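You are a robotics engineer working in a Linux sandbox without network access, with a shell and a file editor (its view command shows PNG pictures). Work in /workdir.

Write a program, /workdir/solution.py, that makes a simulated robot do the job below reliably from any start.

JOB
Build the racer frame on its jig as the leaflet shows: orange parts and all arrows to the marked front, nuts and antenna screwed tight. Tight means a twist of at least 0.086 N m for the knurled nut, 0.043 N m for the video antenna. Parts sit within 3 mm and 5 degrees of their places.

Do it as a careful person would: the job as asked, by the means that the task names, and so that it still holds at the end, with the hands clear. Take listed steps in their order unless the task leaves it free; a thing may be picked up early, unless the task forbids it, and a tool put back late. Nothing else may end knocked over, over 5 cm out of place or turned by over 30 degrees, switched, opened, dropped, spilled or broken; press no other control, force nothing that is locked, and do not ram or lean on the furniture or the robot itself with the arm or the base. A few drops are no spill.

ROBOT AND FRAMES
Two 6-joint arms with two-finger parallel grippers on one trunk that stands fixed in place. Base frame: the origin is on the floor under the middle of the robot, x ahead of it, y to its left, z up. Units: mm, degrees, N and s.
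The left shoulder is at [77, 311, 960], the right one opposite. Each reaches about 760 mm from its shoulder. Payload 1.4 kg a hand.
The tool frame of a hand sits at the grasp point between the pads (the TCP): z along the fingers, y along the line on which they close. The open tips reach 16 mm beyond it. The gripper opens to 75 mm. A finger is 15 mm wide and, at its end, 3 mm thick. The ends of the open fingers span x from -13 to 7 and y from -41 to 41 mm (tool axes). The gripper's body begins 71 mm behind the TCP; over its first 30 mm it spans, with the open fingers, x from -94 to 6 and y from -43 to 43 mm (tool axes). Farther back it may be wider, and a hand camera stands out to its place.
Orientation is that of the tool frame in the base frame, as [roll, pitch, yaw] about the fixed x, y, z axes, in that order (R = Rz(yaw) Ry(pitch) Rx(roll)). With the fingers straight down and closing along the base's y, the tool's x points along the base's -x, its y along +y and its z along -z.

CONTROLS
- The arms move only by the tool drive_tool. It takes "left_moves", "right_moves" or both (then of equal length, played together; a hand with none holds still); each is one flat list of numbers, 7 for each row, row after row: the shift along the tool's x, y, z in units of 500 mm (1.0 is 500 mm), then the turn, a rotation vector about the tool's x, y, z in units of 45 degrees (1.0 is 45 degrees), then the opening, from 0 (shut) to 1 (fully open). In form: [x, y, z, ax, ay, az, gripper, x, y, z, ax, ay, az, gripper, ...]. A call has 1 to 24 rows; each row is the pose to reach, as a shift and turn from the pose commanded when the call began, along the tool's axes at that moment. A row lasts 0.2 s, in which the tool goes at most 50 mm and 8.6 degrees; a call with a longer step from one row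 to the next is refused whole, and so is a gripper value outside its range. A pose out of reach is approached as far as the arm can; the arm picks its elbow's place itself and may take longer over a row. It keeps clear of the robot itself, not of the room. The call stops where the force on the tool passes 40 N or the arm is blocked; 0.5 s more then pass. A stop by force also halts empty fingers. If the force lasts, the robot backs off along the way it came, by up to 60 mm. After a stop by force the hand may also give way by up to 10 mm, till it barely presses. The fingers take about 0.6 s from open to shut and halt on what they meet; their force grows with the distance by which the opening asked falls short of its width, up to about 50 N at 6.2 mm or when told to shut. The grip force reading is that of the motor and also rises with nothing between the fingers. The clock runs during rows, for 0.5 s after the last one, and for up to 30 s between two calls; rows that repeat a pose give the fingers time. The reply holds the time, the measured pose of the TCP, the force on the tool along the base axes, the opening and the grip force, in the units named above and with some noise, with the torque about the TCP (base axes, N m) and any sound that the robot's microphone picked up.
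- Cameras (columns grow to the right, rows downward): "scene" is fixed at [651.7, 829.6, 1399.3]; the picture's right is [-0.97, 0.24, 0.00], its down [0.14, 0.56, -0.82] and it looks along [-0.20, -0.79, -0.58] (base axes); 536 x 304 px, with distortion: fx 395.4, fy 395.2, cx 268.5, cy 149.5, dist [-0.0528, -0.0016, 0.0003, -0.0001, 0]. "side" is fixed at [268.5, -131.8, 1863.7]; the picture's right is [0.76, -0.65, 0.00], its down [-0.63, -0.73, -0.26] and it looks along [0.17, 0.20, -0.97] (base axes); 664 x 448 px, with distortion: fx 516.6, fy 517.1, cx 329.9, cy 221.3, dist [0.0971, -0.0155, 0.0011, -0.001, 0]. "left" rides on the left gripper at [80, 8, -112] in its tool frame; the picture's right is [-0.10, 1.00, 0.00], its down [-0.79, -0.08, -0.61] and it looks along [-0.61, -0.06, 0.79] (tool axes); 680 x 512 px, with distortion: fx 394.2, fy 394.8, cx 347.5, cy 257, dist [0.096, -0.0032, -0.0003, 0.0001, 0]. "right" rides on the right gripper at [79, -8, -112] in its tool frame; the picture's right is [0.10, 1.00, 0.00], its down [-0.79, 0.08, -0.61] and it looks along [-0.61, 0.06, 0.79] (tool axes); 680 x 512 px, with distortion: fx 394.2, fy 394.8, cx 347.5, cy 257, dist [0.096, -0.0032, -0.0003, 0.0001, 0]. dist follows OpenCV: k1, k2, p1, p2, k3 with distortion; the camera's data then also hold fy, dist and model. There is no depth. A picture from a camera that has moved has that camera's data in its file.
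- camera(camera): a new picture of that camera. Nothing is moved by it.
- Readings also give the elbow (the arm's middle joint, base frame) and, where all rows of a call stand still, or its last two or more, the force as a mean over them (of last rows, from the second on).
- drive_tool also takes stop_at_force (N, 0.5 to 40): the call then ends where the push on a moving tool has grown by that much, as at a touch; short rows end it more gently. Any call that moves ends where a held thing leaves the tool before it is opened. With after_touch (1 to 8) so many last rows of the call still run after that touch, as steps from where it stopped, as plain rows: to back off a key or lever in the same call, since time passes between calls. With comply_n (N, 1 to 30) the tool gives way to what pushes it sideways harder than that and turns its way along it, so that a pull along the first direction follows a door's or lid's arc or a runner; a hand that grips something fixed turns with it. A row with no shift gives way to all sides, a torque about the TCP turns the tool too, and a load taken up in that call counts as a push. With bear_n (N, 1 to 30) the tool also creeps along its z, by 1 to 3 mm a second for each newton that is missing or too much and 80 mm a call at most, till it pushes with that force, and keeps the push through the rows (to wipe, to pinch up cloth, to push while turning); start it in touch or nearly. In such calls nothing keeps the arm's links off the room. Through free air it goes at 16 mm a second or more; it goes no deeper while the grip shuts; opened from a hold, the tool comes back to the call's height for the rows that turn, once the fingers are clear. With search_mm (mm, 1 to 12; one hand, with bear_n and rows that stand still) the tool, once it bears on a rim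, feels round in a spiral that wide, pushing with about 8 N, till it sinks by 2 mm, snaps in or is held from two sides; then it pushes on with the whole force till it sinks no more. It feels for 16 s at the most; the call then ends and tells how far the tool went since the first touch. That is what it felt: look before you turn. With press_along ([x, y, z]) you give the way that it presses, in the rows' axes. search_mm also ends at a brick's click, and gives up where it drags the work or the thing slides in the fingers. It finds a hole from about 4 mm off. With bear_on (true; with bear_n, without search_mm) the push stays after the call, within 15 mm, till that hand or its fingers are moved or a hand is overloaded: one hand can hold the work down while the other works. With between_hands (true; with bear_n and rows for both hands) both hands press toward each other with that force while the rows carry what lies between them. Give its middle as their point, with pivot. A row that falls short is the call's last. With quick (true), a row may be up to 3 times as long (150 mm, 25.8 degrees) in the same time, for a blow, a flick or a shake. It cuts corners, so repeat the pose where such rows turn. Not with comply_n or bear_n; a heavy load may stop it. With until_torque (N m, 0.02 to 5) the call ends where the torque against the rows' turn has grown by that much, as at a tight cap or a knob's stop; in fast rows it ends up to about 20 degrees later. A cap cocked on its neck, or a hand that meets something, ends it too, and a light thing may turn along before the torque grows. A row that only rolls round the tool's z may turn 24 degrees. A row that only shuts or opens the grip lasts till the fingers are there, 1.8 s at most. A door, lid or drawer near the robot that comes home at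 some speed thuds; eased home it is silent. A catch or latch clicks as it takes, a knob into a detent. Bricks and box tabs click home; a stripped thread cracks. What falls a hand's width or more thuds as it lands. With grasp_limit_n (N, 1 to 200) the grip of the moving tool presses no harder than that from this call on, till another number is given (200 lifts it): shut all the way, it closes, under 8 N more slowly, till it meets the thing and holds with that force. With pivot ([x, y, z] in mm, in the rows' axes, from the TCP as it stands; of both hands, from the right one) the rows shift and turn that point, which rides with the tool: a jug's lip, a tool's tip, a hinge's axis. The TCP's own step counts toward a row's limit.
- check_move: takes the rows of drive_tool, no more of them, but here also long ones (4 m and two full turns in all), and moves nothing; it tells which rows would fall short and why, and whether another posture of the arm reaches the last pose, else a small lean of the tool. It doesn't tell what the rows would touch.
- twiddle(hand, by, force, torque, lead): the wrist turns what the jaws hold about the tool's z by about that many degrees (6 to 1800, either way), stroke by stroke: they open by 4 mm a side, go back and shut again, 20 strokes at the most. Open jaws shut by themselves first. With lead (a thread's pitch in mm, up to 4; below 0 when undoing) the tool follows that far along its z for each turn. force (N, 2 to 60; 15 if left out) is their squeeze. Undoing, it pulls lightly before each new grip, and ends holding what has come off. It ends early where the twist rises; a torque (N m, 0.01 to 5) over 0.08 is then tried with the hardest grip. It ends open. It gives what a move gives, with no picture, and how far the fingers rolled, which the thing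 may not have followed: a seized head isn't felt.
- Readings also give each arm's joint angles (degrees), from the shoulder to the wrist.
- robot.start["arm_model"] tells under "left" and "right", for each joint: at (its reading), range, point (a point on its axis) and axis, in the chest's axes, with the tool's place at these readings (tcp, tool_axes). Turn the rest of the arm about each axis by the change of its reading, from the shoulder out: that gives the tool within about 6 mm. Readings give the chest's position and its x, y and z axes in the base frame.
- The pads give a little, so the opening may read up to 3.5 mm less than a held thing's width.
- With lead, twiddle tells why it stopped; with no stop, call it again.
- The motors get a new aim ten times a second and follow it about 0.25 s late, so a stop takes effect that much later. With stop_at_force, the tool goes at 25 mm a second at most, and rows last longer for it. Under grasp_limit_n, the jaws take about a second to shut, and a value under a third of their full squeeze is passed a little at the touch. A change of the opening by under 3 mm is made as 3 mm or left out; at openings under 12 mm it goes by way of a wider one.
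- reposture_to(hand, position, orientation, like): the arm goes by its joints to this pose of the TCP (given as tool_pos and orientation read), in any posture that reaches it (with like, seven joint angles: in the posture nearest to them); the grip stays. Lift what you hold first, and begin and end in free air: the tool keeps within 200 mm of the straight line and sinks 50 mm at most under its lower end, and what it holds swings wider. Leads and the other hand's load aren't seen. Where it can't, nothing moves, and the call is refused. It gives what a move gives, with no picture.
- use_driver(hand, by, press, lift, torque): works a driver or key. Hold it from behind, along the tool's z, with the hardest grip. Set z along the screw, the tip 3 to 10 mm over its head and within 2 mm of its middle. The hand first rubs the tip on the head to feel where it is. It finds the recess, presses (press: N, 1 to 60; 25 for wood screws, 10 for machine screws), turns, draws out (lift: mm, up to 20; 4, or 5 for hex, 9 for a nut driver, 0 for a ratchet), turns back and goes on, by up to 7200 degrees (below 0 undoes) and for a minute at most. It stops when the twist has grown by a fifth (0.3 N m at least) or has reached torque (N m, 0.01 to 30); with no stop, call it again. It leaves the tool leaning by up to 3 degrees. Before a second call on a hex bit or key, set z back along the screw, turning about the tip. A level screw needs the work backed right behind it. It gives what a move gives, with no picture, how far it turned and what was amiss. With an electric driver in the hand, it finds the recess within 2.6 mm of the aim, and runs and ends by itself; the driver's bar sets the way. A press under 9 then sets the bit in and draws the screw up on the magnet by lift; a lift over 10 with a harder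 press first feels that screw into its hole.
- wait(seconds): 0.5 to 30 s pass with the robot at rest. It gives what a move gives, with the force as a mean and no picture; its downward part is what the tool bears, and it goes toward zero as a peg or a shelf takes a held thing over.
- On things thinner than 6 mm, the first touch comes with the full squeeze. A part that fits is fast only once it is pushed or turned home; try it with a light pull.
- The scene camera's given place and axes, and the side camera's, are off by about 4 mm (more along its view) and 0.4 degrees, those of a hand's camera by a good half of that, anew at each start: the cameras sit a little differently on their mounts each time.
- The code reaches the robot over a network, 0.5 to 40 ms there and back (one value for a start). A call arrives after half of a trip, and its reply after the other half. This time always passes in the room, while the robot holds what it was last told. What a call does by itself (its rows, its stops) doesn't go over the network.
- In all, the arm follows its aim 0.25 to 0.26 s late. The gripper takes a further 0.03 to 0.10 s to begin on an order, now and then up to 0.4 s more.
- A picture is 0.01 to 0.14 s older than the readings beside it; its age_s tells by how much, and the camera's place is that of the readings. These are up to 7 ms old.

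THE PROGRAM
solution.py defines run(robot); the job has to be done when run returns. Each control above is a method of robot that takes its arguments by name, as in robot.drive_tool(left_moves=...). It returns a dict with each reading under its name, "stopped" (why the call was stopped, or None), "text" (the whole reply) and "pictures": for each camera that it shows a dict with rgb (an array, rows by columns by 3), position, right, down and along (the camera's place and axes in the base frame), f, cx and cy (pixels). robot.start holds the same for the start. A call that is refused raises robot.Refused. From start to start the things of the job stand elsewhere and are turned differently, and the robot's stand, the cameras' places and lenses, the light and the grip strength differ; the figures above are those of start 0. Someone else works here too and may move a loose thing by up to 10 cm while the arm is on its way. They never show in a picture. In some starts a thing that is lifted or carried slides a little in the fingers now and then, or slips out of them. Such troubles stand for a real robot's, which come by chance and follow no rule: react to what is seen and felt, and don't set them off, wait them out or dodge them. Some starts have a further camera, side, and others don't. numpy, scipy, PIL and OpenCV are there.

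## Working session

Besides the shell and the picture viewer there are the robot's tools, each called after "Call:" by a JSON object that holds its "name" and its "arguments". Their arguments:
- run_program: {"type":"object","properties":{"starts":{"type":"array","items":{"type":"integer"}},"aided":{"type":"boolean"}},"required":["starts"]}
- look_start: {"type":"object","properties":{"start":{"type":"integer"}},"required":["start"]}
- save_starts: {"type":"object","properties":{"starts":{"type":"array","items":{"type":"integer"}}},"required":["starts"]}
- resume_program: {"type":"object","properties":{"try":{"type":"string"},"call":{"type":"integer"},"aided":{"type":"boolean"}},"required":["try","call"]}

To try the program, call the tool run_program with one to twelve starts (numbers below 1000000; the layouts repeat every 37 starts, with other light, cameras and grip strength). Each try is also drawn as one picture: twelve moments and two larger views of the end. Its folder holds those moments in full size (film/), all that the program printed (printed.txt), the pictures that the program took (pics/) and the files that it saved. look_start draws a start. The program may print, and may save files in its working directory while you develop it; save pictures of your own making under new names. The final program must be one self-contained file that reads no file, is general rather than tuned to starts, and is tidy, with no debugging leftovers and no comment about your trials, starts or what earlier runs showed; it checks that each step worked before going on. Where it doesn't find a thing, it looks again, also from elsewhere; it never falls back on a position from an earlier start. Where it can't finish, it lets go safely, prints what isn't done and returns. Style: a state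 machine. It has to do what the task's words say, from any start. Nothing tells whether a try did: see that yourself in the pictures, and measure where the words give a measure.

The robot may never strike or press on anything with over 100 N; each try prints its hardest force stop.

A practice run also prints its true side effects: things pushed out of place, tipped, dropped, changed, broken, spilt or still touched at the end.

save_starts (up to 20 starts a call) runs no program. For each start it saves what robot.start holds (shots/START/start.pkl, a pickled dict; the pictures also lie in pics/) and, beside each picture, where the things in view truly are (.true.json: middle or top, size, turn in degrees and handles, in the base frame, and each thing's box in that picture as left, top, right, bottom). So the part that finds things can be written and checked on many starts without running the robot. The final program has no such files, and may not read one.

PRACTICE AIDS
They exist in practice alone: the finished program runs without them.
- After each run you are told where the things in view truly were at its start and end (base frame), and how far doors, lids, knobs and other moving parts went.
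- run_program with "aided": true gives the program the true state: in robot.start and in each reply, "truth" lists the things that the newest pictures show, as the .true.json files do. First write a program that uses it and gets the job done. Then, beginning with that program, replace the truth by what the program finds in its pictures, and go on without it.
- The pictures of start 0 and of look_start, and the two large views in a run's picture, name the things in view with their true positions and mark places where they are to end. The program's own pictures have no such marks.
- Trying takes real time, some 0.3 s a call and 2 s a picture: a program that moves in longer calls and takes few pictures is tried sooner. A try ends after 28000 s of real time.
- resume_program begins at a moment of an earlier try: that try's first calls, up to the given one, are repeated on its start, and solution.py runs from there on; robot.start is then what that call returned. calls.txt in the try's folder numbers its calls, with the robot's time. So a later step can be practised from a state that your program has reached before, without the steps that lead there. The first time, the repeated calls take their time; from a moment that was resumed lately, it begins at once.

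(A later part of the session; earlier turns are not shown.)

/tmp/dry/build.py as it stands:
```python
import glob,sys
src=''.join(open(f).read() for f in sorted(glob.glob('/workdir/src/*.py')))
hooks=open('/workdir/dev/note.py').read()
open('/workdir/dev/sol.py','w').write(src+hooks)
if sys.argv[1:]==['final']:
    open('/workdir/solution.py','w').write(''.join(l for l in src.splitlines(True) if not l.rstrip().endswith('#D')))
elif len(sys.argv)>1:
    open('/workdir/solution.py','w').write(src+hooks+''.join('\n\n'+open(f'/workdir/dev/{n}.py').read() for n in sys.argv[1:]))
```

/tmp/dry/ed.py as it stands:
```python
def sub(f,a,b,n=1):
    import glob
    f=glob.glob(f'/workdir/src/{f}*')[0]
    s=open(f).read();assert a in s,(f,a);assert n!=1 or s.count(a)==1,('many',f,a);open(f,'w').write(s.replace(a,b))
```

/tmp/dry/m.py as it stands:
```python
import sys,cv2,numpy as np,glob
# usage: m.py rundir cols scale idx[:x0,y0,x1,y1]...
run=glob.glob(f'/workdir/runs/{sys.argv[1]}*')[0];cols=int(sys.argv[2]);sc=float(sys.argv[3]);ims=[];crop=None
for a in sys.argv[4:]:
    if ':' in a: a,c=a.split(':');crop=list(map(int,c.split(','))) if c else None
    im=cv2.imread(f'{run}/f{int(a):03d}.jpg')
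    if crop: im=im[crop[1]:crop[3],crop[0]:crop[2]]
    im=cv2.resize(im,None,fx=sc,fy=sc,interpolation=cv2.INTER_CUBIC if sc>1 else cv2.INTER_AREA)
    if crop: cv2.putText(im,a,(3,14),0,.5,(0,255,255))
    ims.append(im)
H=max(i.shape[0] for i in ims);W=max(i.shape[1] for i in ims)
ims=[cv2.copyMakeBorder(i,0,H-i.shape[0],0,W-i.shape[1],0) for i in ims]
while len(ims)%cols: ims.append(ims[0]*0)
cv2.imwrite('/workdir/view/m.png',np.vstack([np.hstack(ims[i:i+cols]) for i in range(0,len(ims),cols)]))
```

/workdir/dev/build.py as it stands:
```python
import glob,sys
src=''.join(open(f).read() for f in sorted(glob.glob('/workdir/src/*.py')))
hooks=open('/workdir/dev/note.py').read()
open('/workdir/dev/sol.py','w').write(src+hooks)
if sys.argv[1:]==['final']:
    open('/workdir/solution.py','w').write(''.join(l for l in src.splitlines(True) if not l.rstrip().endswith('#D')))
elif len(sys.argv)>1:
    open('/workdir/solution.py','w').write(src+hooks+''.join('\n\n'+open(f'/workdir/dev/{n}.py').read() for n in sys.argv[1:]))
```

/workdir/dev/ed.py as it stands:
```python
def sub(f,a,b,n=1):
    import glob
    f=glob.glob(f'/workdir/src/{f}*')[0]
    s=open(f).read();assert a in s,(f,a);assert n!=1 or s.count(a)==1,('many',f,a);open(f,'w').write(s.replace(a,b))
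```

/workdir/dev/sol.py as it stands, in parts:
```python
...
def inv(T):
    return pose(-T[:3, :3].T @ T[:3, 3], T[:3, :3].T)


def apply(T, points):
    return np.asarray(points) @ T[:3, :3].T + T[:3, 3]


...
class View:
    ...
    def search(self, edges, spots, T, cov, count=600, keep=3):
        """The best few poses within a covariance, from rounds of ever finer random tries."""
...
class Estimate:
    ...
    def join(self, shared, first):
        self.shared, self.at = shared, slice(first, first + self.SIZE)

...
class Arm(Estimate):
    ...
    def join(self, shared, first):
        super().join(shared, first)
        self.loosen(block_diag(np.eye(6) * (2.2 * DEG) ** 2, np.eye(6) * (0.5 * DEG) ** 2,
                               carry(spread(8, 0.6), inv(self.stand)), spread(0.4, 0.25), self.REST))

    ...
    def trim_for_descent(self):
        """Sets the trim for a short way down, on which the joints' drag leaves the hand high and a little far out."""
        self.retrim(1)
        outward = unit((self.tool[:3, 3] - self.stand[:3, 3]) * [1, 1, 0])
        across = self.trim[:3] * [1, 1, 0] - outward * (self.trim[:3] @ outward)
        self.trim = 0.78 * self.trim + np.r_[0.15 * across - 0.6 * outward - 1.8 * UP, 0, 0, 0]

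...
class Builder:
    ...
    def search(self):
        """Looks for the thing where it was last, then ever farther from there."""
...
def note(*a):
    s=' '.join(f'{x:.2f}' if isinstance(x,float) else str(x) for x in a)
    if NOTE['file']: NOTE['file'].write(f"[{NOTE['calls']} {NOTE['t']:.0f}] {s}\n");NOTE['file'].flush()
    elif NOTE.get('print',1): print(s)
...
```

```bash
cd /workdir/dev; cat > an_dip.py <<'EOF'
import sys,re,glob,numpy as np,collections
np.set_printoptions(precision=2,suppress=True)
seqs=[]
for d in sorted(glob.glob(f'/workdir/runs/{sys.argv[1]}_start*')):
    L=open(d+'/log.txt').read().split('\n');cur=None;prev=None;offs=0;name=''
    ev=[]
    for l in L:
        if 'PLAN' in l: name=l.split('PLAN')[1][:14]+l.split('>')[-1][:9]
        if 'STATE' in l:
            if cur and cur[1]: seqs.append(cur)
            cur=(d[-8:]+name,[]) if 'mount' in l else None;prev=None;offs=0
        if cur is None: continue
        if '   off [' in l: offs+=1;lastoff=l
        m=re.search(r'\[(\d+) \d+\]   gauge ([\d.]+) \[([^\]]*)\] worst ([\d.]+)',l)
        if m:
            g=(int(m[1]),float(m[2]),np.array(m[3].split(),float),float(m[4]))
            if prev and g[0]!=prev[0] and g[1]==prev[1] and offs==1 and prev[2][2]>1.5 and prev[3]<1.2 and g[2][2]<prev[2][2]-.7 and g[2][2]>-5:
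                cur[1].append((prev[2],g[2],g[1]))
            if not prev or g[0]!=prev[0]: offs=0
            prev=g
X=[];Y=[];ok=collections.Counter()
for n,s in seqs:
    for k,(a,b) in enumerate(zip(s,s[1:])):
        if a[2]==b[2] and a[1][2]>-1.4: X.append((a[1]-a[0])[:2]);Y.append((b[1]-b[0])[:2])
    if len(s)>3: print(n,' '.join(f"({b[0]-a[0]:.1f},{b[1]-a[1]:.1f}|{b[2]:.1f})" for a,b,_ in s))
X=np.array(X);Y=np.array(Y);print(len(X),'gain',(X*Y).sum()/(X*X).sum(),'rms',np.sqrt((Y**2).sum(1).mean()),[ (g,round(np.sqrt(((Y-g*X)**2).sum(1).mean()),2)) for g in(.3,.5,.7,1)])
D=np.array([np.r_[(b-a)[:2],b[2]] for n,s in seqs for a,b,_ in s]);print(len(D),'mean',D.mean(0),'sd',D.std(0),'success',np.mean(D[:,2]<-1.4))
EOF
python3 an_dip.py 027
```

```text
start100 speed control y-1t24 s (1.5,-0.0|-0.2) (2.1,0.2|0.1) (-0.4,-0.2|3.9) (-0.1,0.2|-1.1)
start101 orange motor  y-45t13  (1.7,-0.2|-0.0) (0.1,-2.0|-0.3) (1.7,-1.2|-0.3) (1.6,-0.8|-0.2) (1.6,-1.1|-0.2) (1.0,0.0|-0.6)
start101 orange motor  y-45t12  (1.4,-0.9|-0.4) (1.4,-1.0|0.1) (1.3,-0.8|-0.4) (1.2,-0.7|-0.1) (0.6,-0.6|-0.8) (1.5,-1.0|-0.7)
_start76 knurled nut c y60t42 s (1.5,0.8|-0.1) (1.4,0.7|0.1) (1.3,0.1|0.0) (1.1,0.7|0.6) (-0.5,0.0|2.7) (2.7,0.5|0.0) (0.5,-0.3|1.2)
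_start87 orange motor  y42t32 s (1.0,0.1|0.6) (2.3,1.3|0.3) (1.3,0.5|0.3) (1.7,0.4|1.2) (2.2,1.2|0.2) (2.3,0.8|0.0)
_start89 orange motor  y42t30 s (3.5,2.1|2.9) (4.2,0.5|0.4) (3.9,1.5|2.7) (1.7,-0.2|-1.5) (2.2,1.2|2.8) (5.2,3.1|2.7)
_start98 orange motor  y-44t13  (0.9,-0.1|-0.1) (2.1,-1.2|0.7) (1.2,-1.1|-0.1) (0.8,-0.6|-0.1) (-0.0,1.0|-2.9)
73 gain 0.482615339623094 rms 1.7408051986727369 [(0.3, np.float64(1.51)), (0.5, np.float64(1.46)), (0.7, np.float64(1.52)), (1, np.float64(1.78))]
220 mean [ 0.56  0.08 -1.03] sd [1.   0.71 1.85] success 0.38636363636363635
```

```bash
cd /workdir/dev; cat > e28c.py <<'EOF'
from ed import sub
sub('75','''        self.seen = False

    def tool_at''','''        self.seen, self.drift = False, np.zeros(6)

    def tool_at''')
sub('75','''    def gauge(self, level):
        """For the holes that meet their pins at a level: the worst miss, and the depth on them."""
        d = (apply(inv(self.world.frame.T) @ self.thing.place, self.thing.kind.holes) - self.tips)[np.abs(self.levels - level) < 1]
''','''    def offsets(self, level):
        """For the holes that meet their pins at a level: where they are, from the pins' tips."""
        holes = apply(inv(self.world.frame.T) @ self.thing.place, self.thing.kind.holes)
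        return (holes - self.tips)[np.abs(self.levels - level) < 1]

    def gauge(self, level):
        """The worst miss of those holes, and their depth on the pins."""
        d = self.offsets(level)
''')
sub('75','''        """Dips the holes onto their pins. Tells whether they went on."""
        for _ in range(3):
            self.arm.trim_for_descent()
''','''        """Dips the holes onto their pins. Tells whether they went on; if not, the next dip allows for the drift."""
        for push in range(3):
            self.arm.trim_for_descent()
            self.arm.trim -= self.drift * (push == 0)
''')
sub('75','''        note('not engaged')  #D
''','''        self.drift[:2] = np.clip(self.drift[:2] + 0.55 * self.seen * self.offsets(level)[:, :2].mean(0), -2.5, 2.5)
        note('not engaged', self.drift[:2])  #D
''')
EOF
python3 e28c.py; python3 build.py; cd ..; sed -n 400,522p runs/027_start89/log.txt | grep -v "film\|  look\|\] look" | cut -c1-170 | tail -42
```

```text
[214 236]   gauge 42.50 [-0.74  0.91  4.18] worst 1.17 frame [ 0.01  0.01  0.   -0.02 -0.   -0.  ] True
[214 236]   gauge 42.50 [-0.74  0.91  4.18] worst 1.17 frame [0. 0. 0. 0. 0. 0.] True
[215 237]   off [-0.98  1.34  0.74] [ 0.26 -0.22  0.29] worst 1.71 trim [ 1.24  0.94  1.68  0.2  -0.36  0.19] F [-0.2 -0.2 -0.4]
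[216 238]   off [-0.59  1.11  0.96] [ 0.21 -0.    0.23] worst 1.29 trim [ 1.8   0.13  1.68  0.04 -0.23  0.02] F [-0.9 -0.5 -1.3]
[217 239]   off [ 0.63 -0.81  0.59] [-0.12 -0.15 -0.26] worst 1.07 trim [ 2.08 -0.54  1.08 -0.09 -0.22 -0.12] F [-0.5  0.1 -1.2]
[218 240]   off [ 0.38 -0.79  0.3 ] [-0.11 -0.01 -0.21] worst 0.91 trim [ 1.74 -0.09  1.08 -0.02 -0.13  0.03] F [-0.2 -0.3 -0.7]
[219 241]   off [0.12 0.07 0.6 ] [-0.11 -0.01 -0.11] worst 0.14 trim [ 1.54  0.35  1.08  0.05 -0.12  0.16] F [-0.9  0.3 -0.5]
[221 241]   gauge 42.50 [ 0.27 -0.45  4.28] worst 0.53 frame [-0.02  0.    0.    0.    0.02 -0.01] True
[221 241]   gauge 42.50 [ 0.27 -0.45  4.28] worst 0.53 frame [0. 0. 0. 0. 0. 0.] True
[222 243]   off [ 1.62 -0.7   0.93] [-0.03 -0.41 -0.12] worst 1.78 trim [ 0.62 -0.16 -1.5   0.12 -0.08  0.21] F [-0.5 -0.9  0.2]
[224 243]   gauge 42.50 [ 1.94 -0.67 -1.49] worst 2.05 frame [ 0.08  0.04 -0.11 -0.04 -0.01 -0.05] True
[224 243]   gauge 42.50 [ 1.94 -0.67 -1.49] worst 2.05 frame [ 0.08  0.04 -0.11 -0.04 -0.01 -0.05] True
[224 243] not engaged
[225 245]   off [-0.23 -2.43 -5.59] [-0.2   0.18 -0.19] worst 2.46 trim [ 0.62 -0.16 -1.5   0.12 -0.08  0.21] F [ 1.3  2.  -0.7]
[226 246]   off [-0.14 -1.7  -2.11] [-0.21  0.04 -0.14] worst 1.72 trim [ 0.62 -0.16 -1.5   0.12 -0.08  0.21] F [0.4 0.2 0.3]
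[227 247]   off [-0.35 -1.81 -2.19] [-0.27  0.12 -0.14] worst 1.86 trim [ 0.72  0.93 -0.17  0.24 -0.1   0.29] F [ 0.4 -0.1 -0.1]
[228 248]   off [-0.57 -0.43 -1.59] [-0.26  0.26  0.01] worst 0.71 trim [ 0.97  2.1   1.16  0.4  -0.17  0.37] F [-0.1  0.3  0.3]
[229 249]   off [-0.15 -0.41 -1.04] [-0.08  0.16  0.15] worst 0.45 trim [ 1.29  2.35  2.03  0.55 -0.31  0.37] F [-0.2  0.  -1.5]
[231 249]   gauge 42.50 [ 0.33 -2.12  1.93] worst 2.14 frame [-0.02  0.13  0.12 -0.25 -0.06  0.  ] True
[231 249]   gauge 42.50 [ 0.33 -2.12  1.93] worst 2.14 frame [0. 0. 0. 0. 0. 0.] True
[232 251]   off [-0.06 -1.18 -1.58] [ 0.04  0.27 -0.  ] worst 1.18 trim [ 1.29  2.35  2.03  0.55 -0.31  0.37] F [ 0.5 -0.7 -0.5]
[233 252]   off [0.43 1.01 0.54] [ 0.15 -0.16  0.11] worst 1.11 trim [ 1.25  3.16  3.01  0.53 -0.47  0.37] F [ 0.3  0.1 -0.3]
[234 253]   off [-0.23  0.16  0.17] [0.23 0.03 0.  ] worst 0.28 trim [ 0.87  2.5   3.01  0.44 -0.37  0.31] F [ 0.5 -0.1 -1.7]
[236 253]   gauge 42.50 [ 0.24 -0.12  3.65] worst 0.27 frame [ 0.02 -0.02 -0.07  0.1   0.   -0.02] True
[236 253]   gauge 42.50 [ 0.24 -0.12  3.65] worst 0.27 frame [0. 0. 0. 0. 0. 0.] True
[237 255]   off [2.19 1.61 5.17] [ 0.33 -0.79 -0.09] worst 2.72 trim [ 0.15  1.82  0.48  0.16 -0.31  0.24] F [-0.3 -0.7 -0.4]
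[239 255]   gauge 42.50 [2.42 1.05 2.78] worst 2.64 frame [-0.08  0.   -0.05  0.06  0.05 -0.02] True
[239 255]   gauge 42.50 [2.42 1.05 2.78] worst 2.64 frame [0. 0. 0. 0. 0. 0.] True
[239 255] not engaged
[240 257]   off [-1.24 -0.25 -3.1 ] [ 0.06  0.11 -0.15] worst 1.28 trim [ 0.15  1.82  0.48  0.16 -0.31  0.24] F [ 1.2  1.  -0.9]
[241 258]   off [-0.8   0.03  0.19] [ 0.06 -0.03 -0.2 ] worst 0.82 trim [ 0.15  1.82  0.48  0.16 -0.31  0.24] F [ 0.   0.3 -0.4]
[242 259]   off [-0.6   0.34  0.09] [ 0.06 -0.03 -0.2 ] worst 0.71 trim [ 0.75  1.71  0.48  0.12 -0.28  0.36] F [-0.1 -0.8  0.4]
[243 260]   off [-0.31 -0.12  0.48] [-0.08  0.15  0.1 ] worst 0.34 trim [ 1.2   1.39  0.48  0.09 -0.26  0.47] F [-1.1 -1.3 -0.2]
[245 260]   gauge 42.50 [-0.27 -0.12  3.86] worst 0.30 frame [ 0.06 -0.02 -0.02  0.1  -0.07  0.01] True
[245 260]   gauge 42.50 [-0.27 -0.12  3.86] worst 0.30 frame [0. 0. 0. 0. 0. 0.] True
[246 262]   off [4.9  2.42 5.57] [ 0.66 -1.42  0.17] worst 5.47 trim [ 0.46  1.04 -1.95  0.13 -0.31  0.29] F [ 0.1 -0.4  1.6]
[248 262]   gauge 42.50 [4.93 2.97 2.74] worst 5.76 frame [ 0.07 -0.11 -0.05 -0.06  0.08 -0.03] True
[248 262]   gauge 42.50 [4.93 2.97 2.74] worst 5.76 frame [0. 0. 0. 0. 0. 0.] True
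[248 262] not engaged
[249 264]   off [ 0.66  0.39 -3.5 ] [ 0.25 -0.37  0.18] worst 0.77 trim [ 0.46  1.04 -1.95  0.13 -0.31  0.29] F [-0.3  1.3 -0.6]
[249 264] TROUBLE the orange motor arm does not go onto its pins
[249 264] STATE recover wall 703 cpu 59
```

```bash
cd /workdir; grep -n "PLAN\|lookout\|film\|REPLY\|TROUBLE" runs/027_start89/log.txt | awk -F: '$1>340 && $1<620' | cut -c1-220 | grep -v "film" ; grep -n "film" runs/027_start89/log.txt | awk -F: '$1>505 && $1<525'; cat dev/m.py
```

```text
520:[249 264] TROUBLE the orange motor arm does not go onto its pins
526:[251 266] PLAN orange motor arm cost 5.8 right G[-35.7   2.8  10.4] held > y-64t28 @-132,-202
543:[263 283] PLAN orange motor arm cost 0.3 right G[-40.1   0.   18.3] y-67t17 open 25.4 > y45t18 seat rel 0.0
565:[276 296] PLAN orange motor arm cost 0.2 right G[-39.6  -0.4  17.7] held > y45t17 seat rel 0.0
569:[279 305]   lookout left y-90t30 sight [ 126.19 -273.07 -215.43] cos 0.14 cost 3.84 3.53 apart 78.95 52
506:[245 260]   film 96
508:[245 260]   film 97
513:[248 262]   film 98
515:[248 262]   film 99
523:[251 266]   film 100
import sys,cv2,numpy as np,glob
# usage: m.py rundir cols scale idx[:x0,y0,x1,y1]...
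run=(glob.glob(f'/workdir/runs/{sys.argv[1]}') or glob.glob(f'/workdir/runs/{sys.argv[1]}*'))[0];cols=int(sys.argv[2]);sc=float(sys.argv[3]);ims=[];crop=None
for a in sys.argv[4:]:
    if ':' in a: a,c=a.split(':');crop=list(map(int,c.split(','))) if c else None
    im=cv2.imread(f'{run}/f{int(a):03d}.jpg')
    if crop: im=im[crop[1]:crop[3],crop[0]:crop[2]]
    im=cv2.resize(im,None,fx=sc,fy=sc,interpolation=cv2.INTER_CUBIC if sc>1 else cv2.INTER_AREA)
    if crop: cv2.putText(im,a,(3,14),0,.5,(0,255,255))
    ims.append(im)
H=max(i.shape[0] for i in ims);W=max(i.shape[1] for i in ims)
ims=[cv2.copyMakeBorder(i,0,H-i.shape[0],0,W-i.shape[1],0) for i in ims]
while len(ims)%cols: ims.append(ims[0]*0)
cv2.imwrite('/workdir/view/m.png',np.vstack([np.hstack(ims[i:i+cols]) for i in range(0,len(ims),cols)]))
```

```bash
cd /workdir; python3 dev/m.py 027_start89 2 0.75 96 97 98 99; grep -n "PLAN\|lookout" runs/027_start89/log.txt | awk -F: '$1<520' | tail -4 | cut -c1-200
```

```text
215:[91 123]   lookout right y90t50 sight [  -9.75  280.83 -105.08] cos 0.12 cost 4.66 3.80 apart 83.22 63
300:[134 153] PLAN orange motor arm cost 1.1 right G[-35.6  -0.   13.4] y90t30 open 25.4 > y45t30 seat rel 0.0
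322:[147 176] PLAN orange motor arm cost 0.5 right G[-36.4   2.2  11.5] held > y42t30 seat rel 0.0
326:[148 181]   lookout left y-45t40 sight [ 217.85 -233.42 -186.97] cos 0.19 cost 4.29 3.98 apart 92.00 101
```

View /workdir/view/m.png

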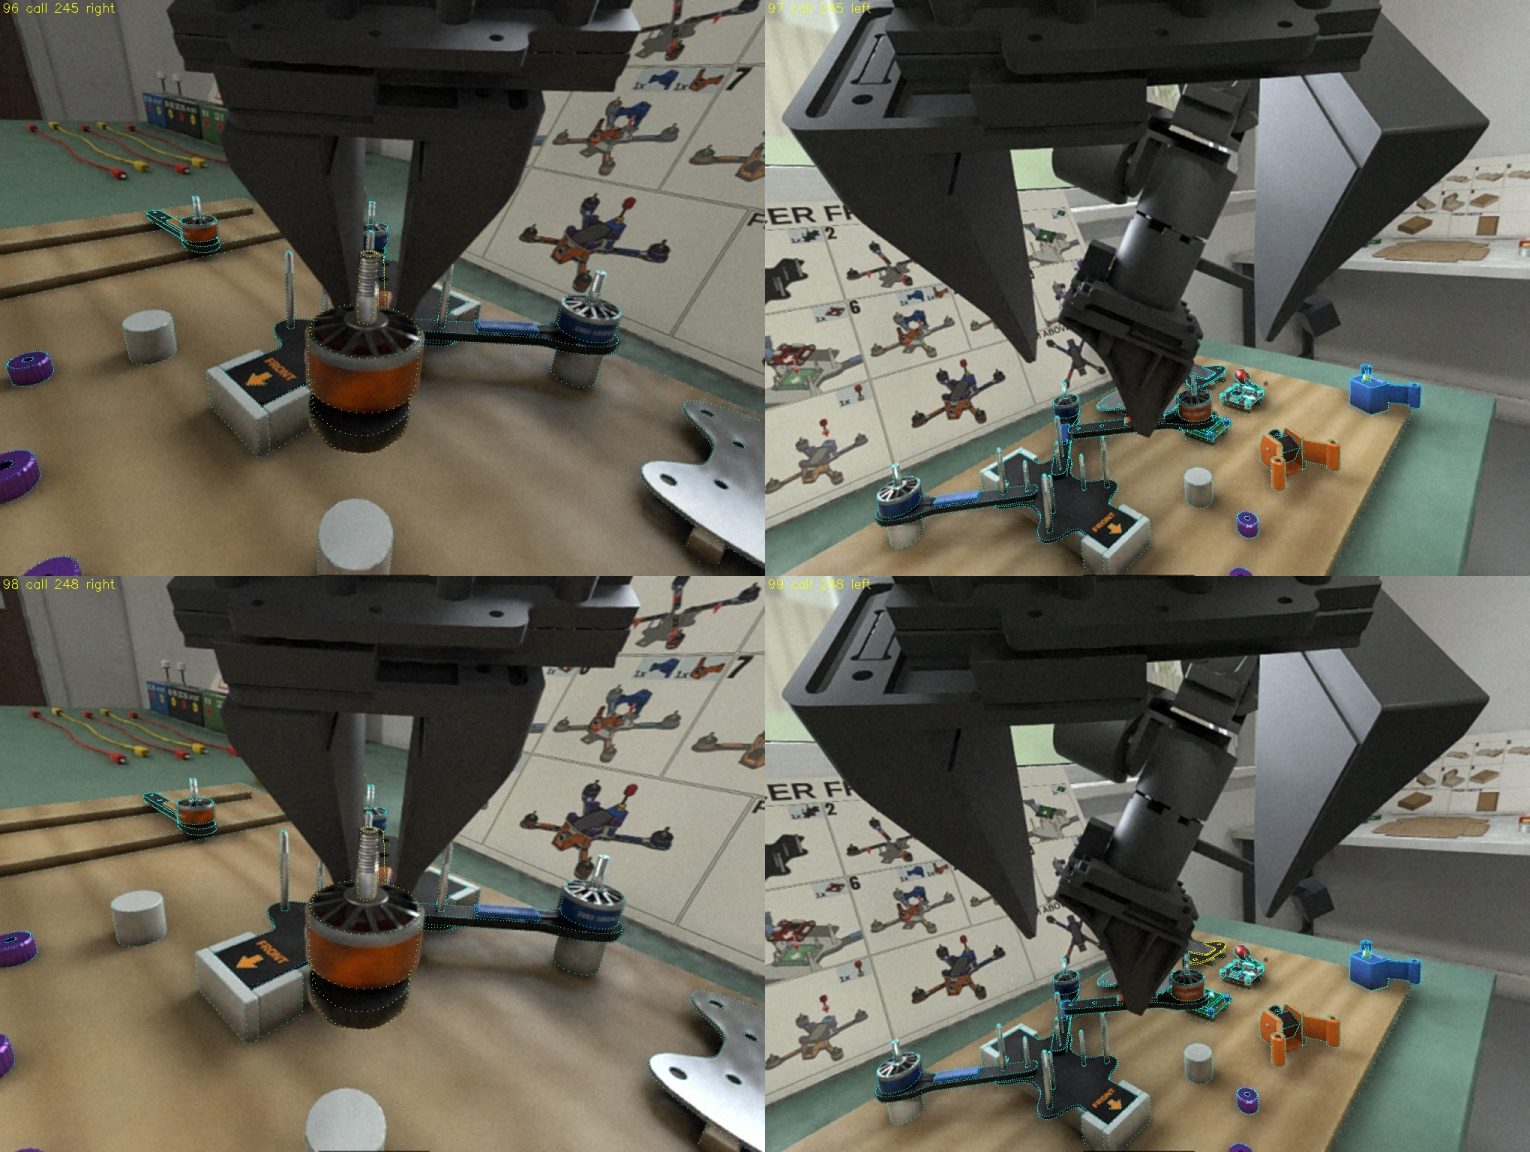

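```bash
cd /workdir; echo '{"max_wall":7000}' > dev/cfg.json; python3 dev/build.py hook; python3 -m py_compile solution.py; cd dev; timeout 500 python3 dry.py 16; df -h /workdir | tail -1; du -sh /workdir/runs
```

```text
start 16 missing [] left 0 sim 1235 cpu 48 calls 401 picks 15
/dev/vda        252G   22G   60G  27% /
20G	/workdir/runs
```

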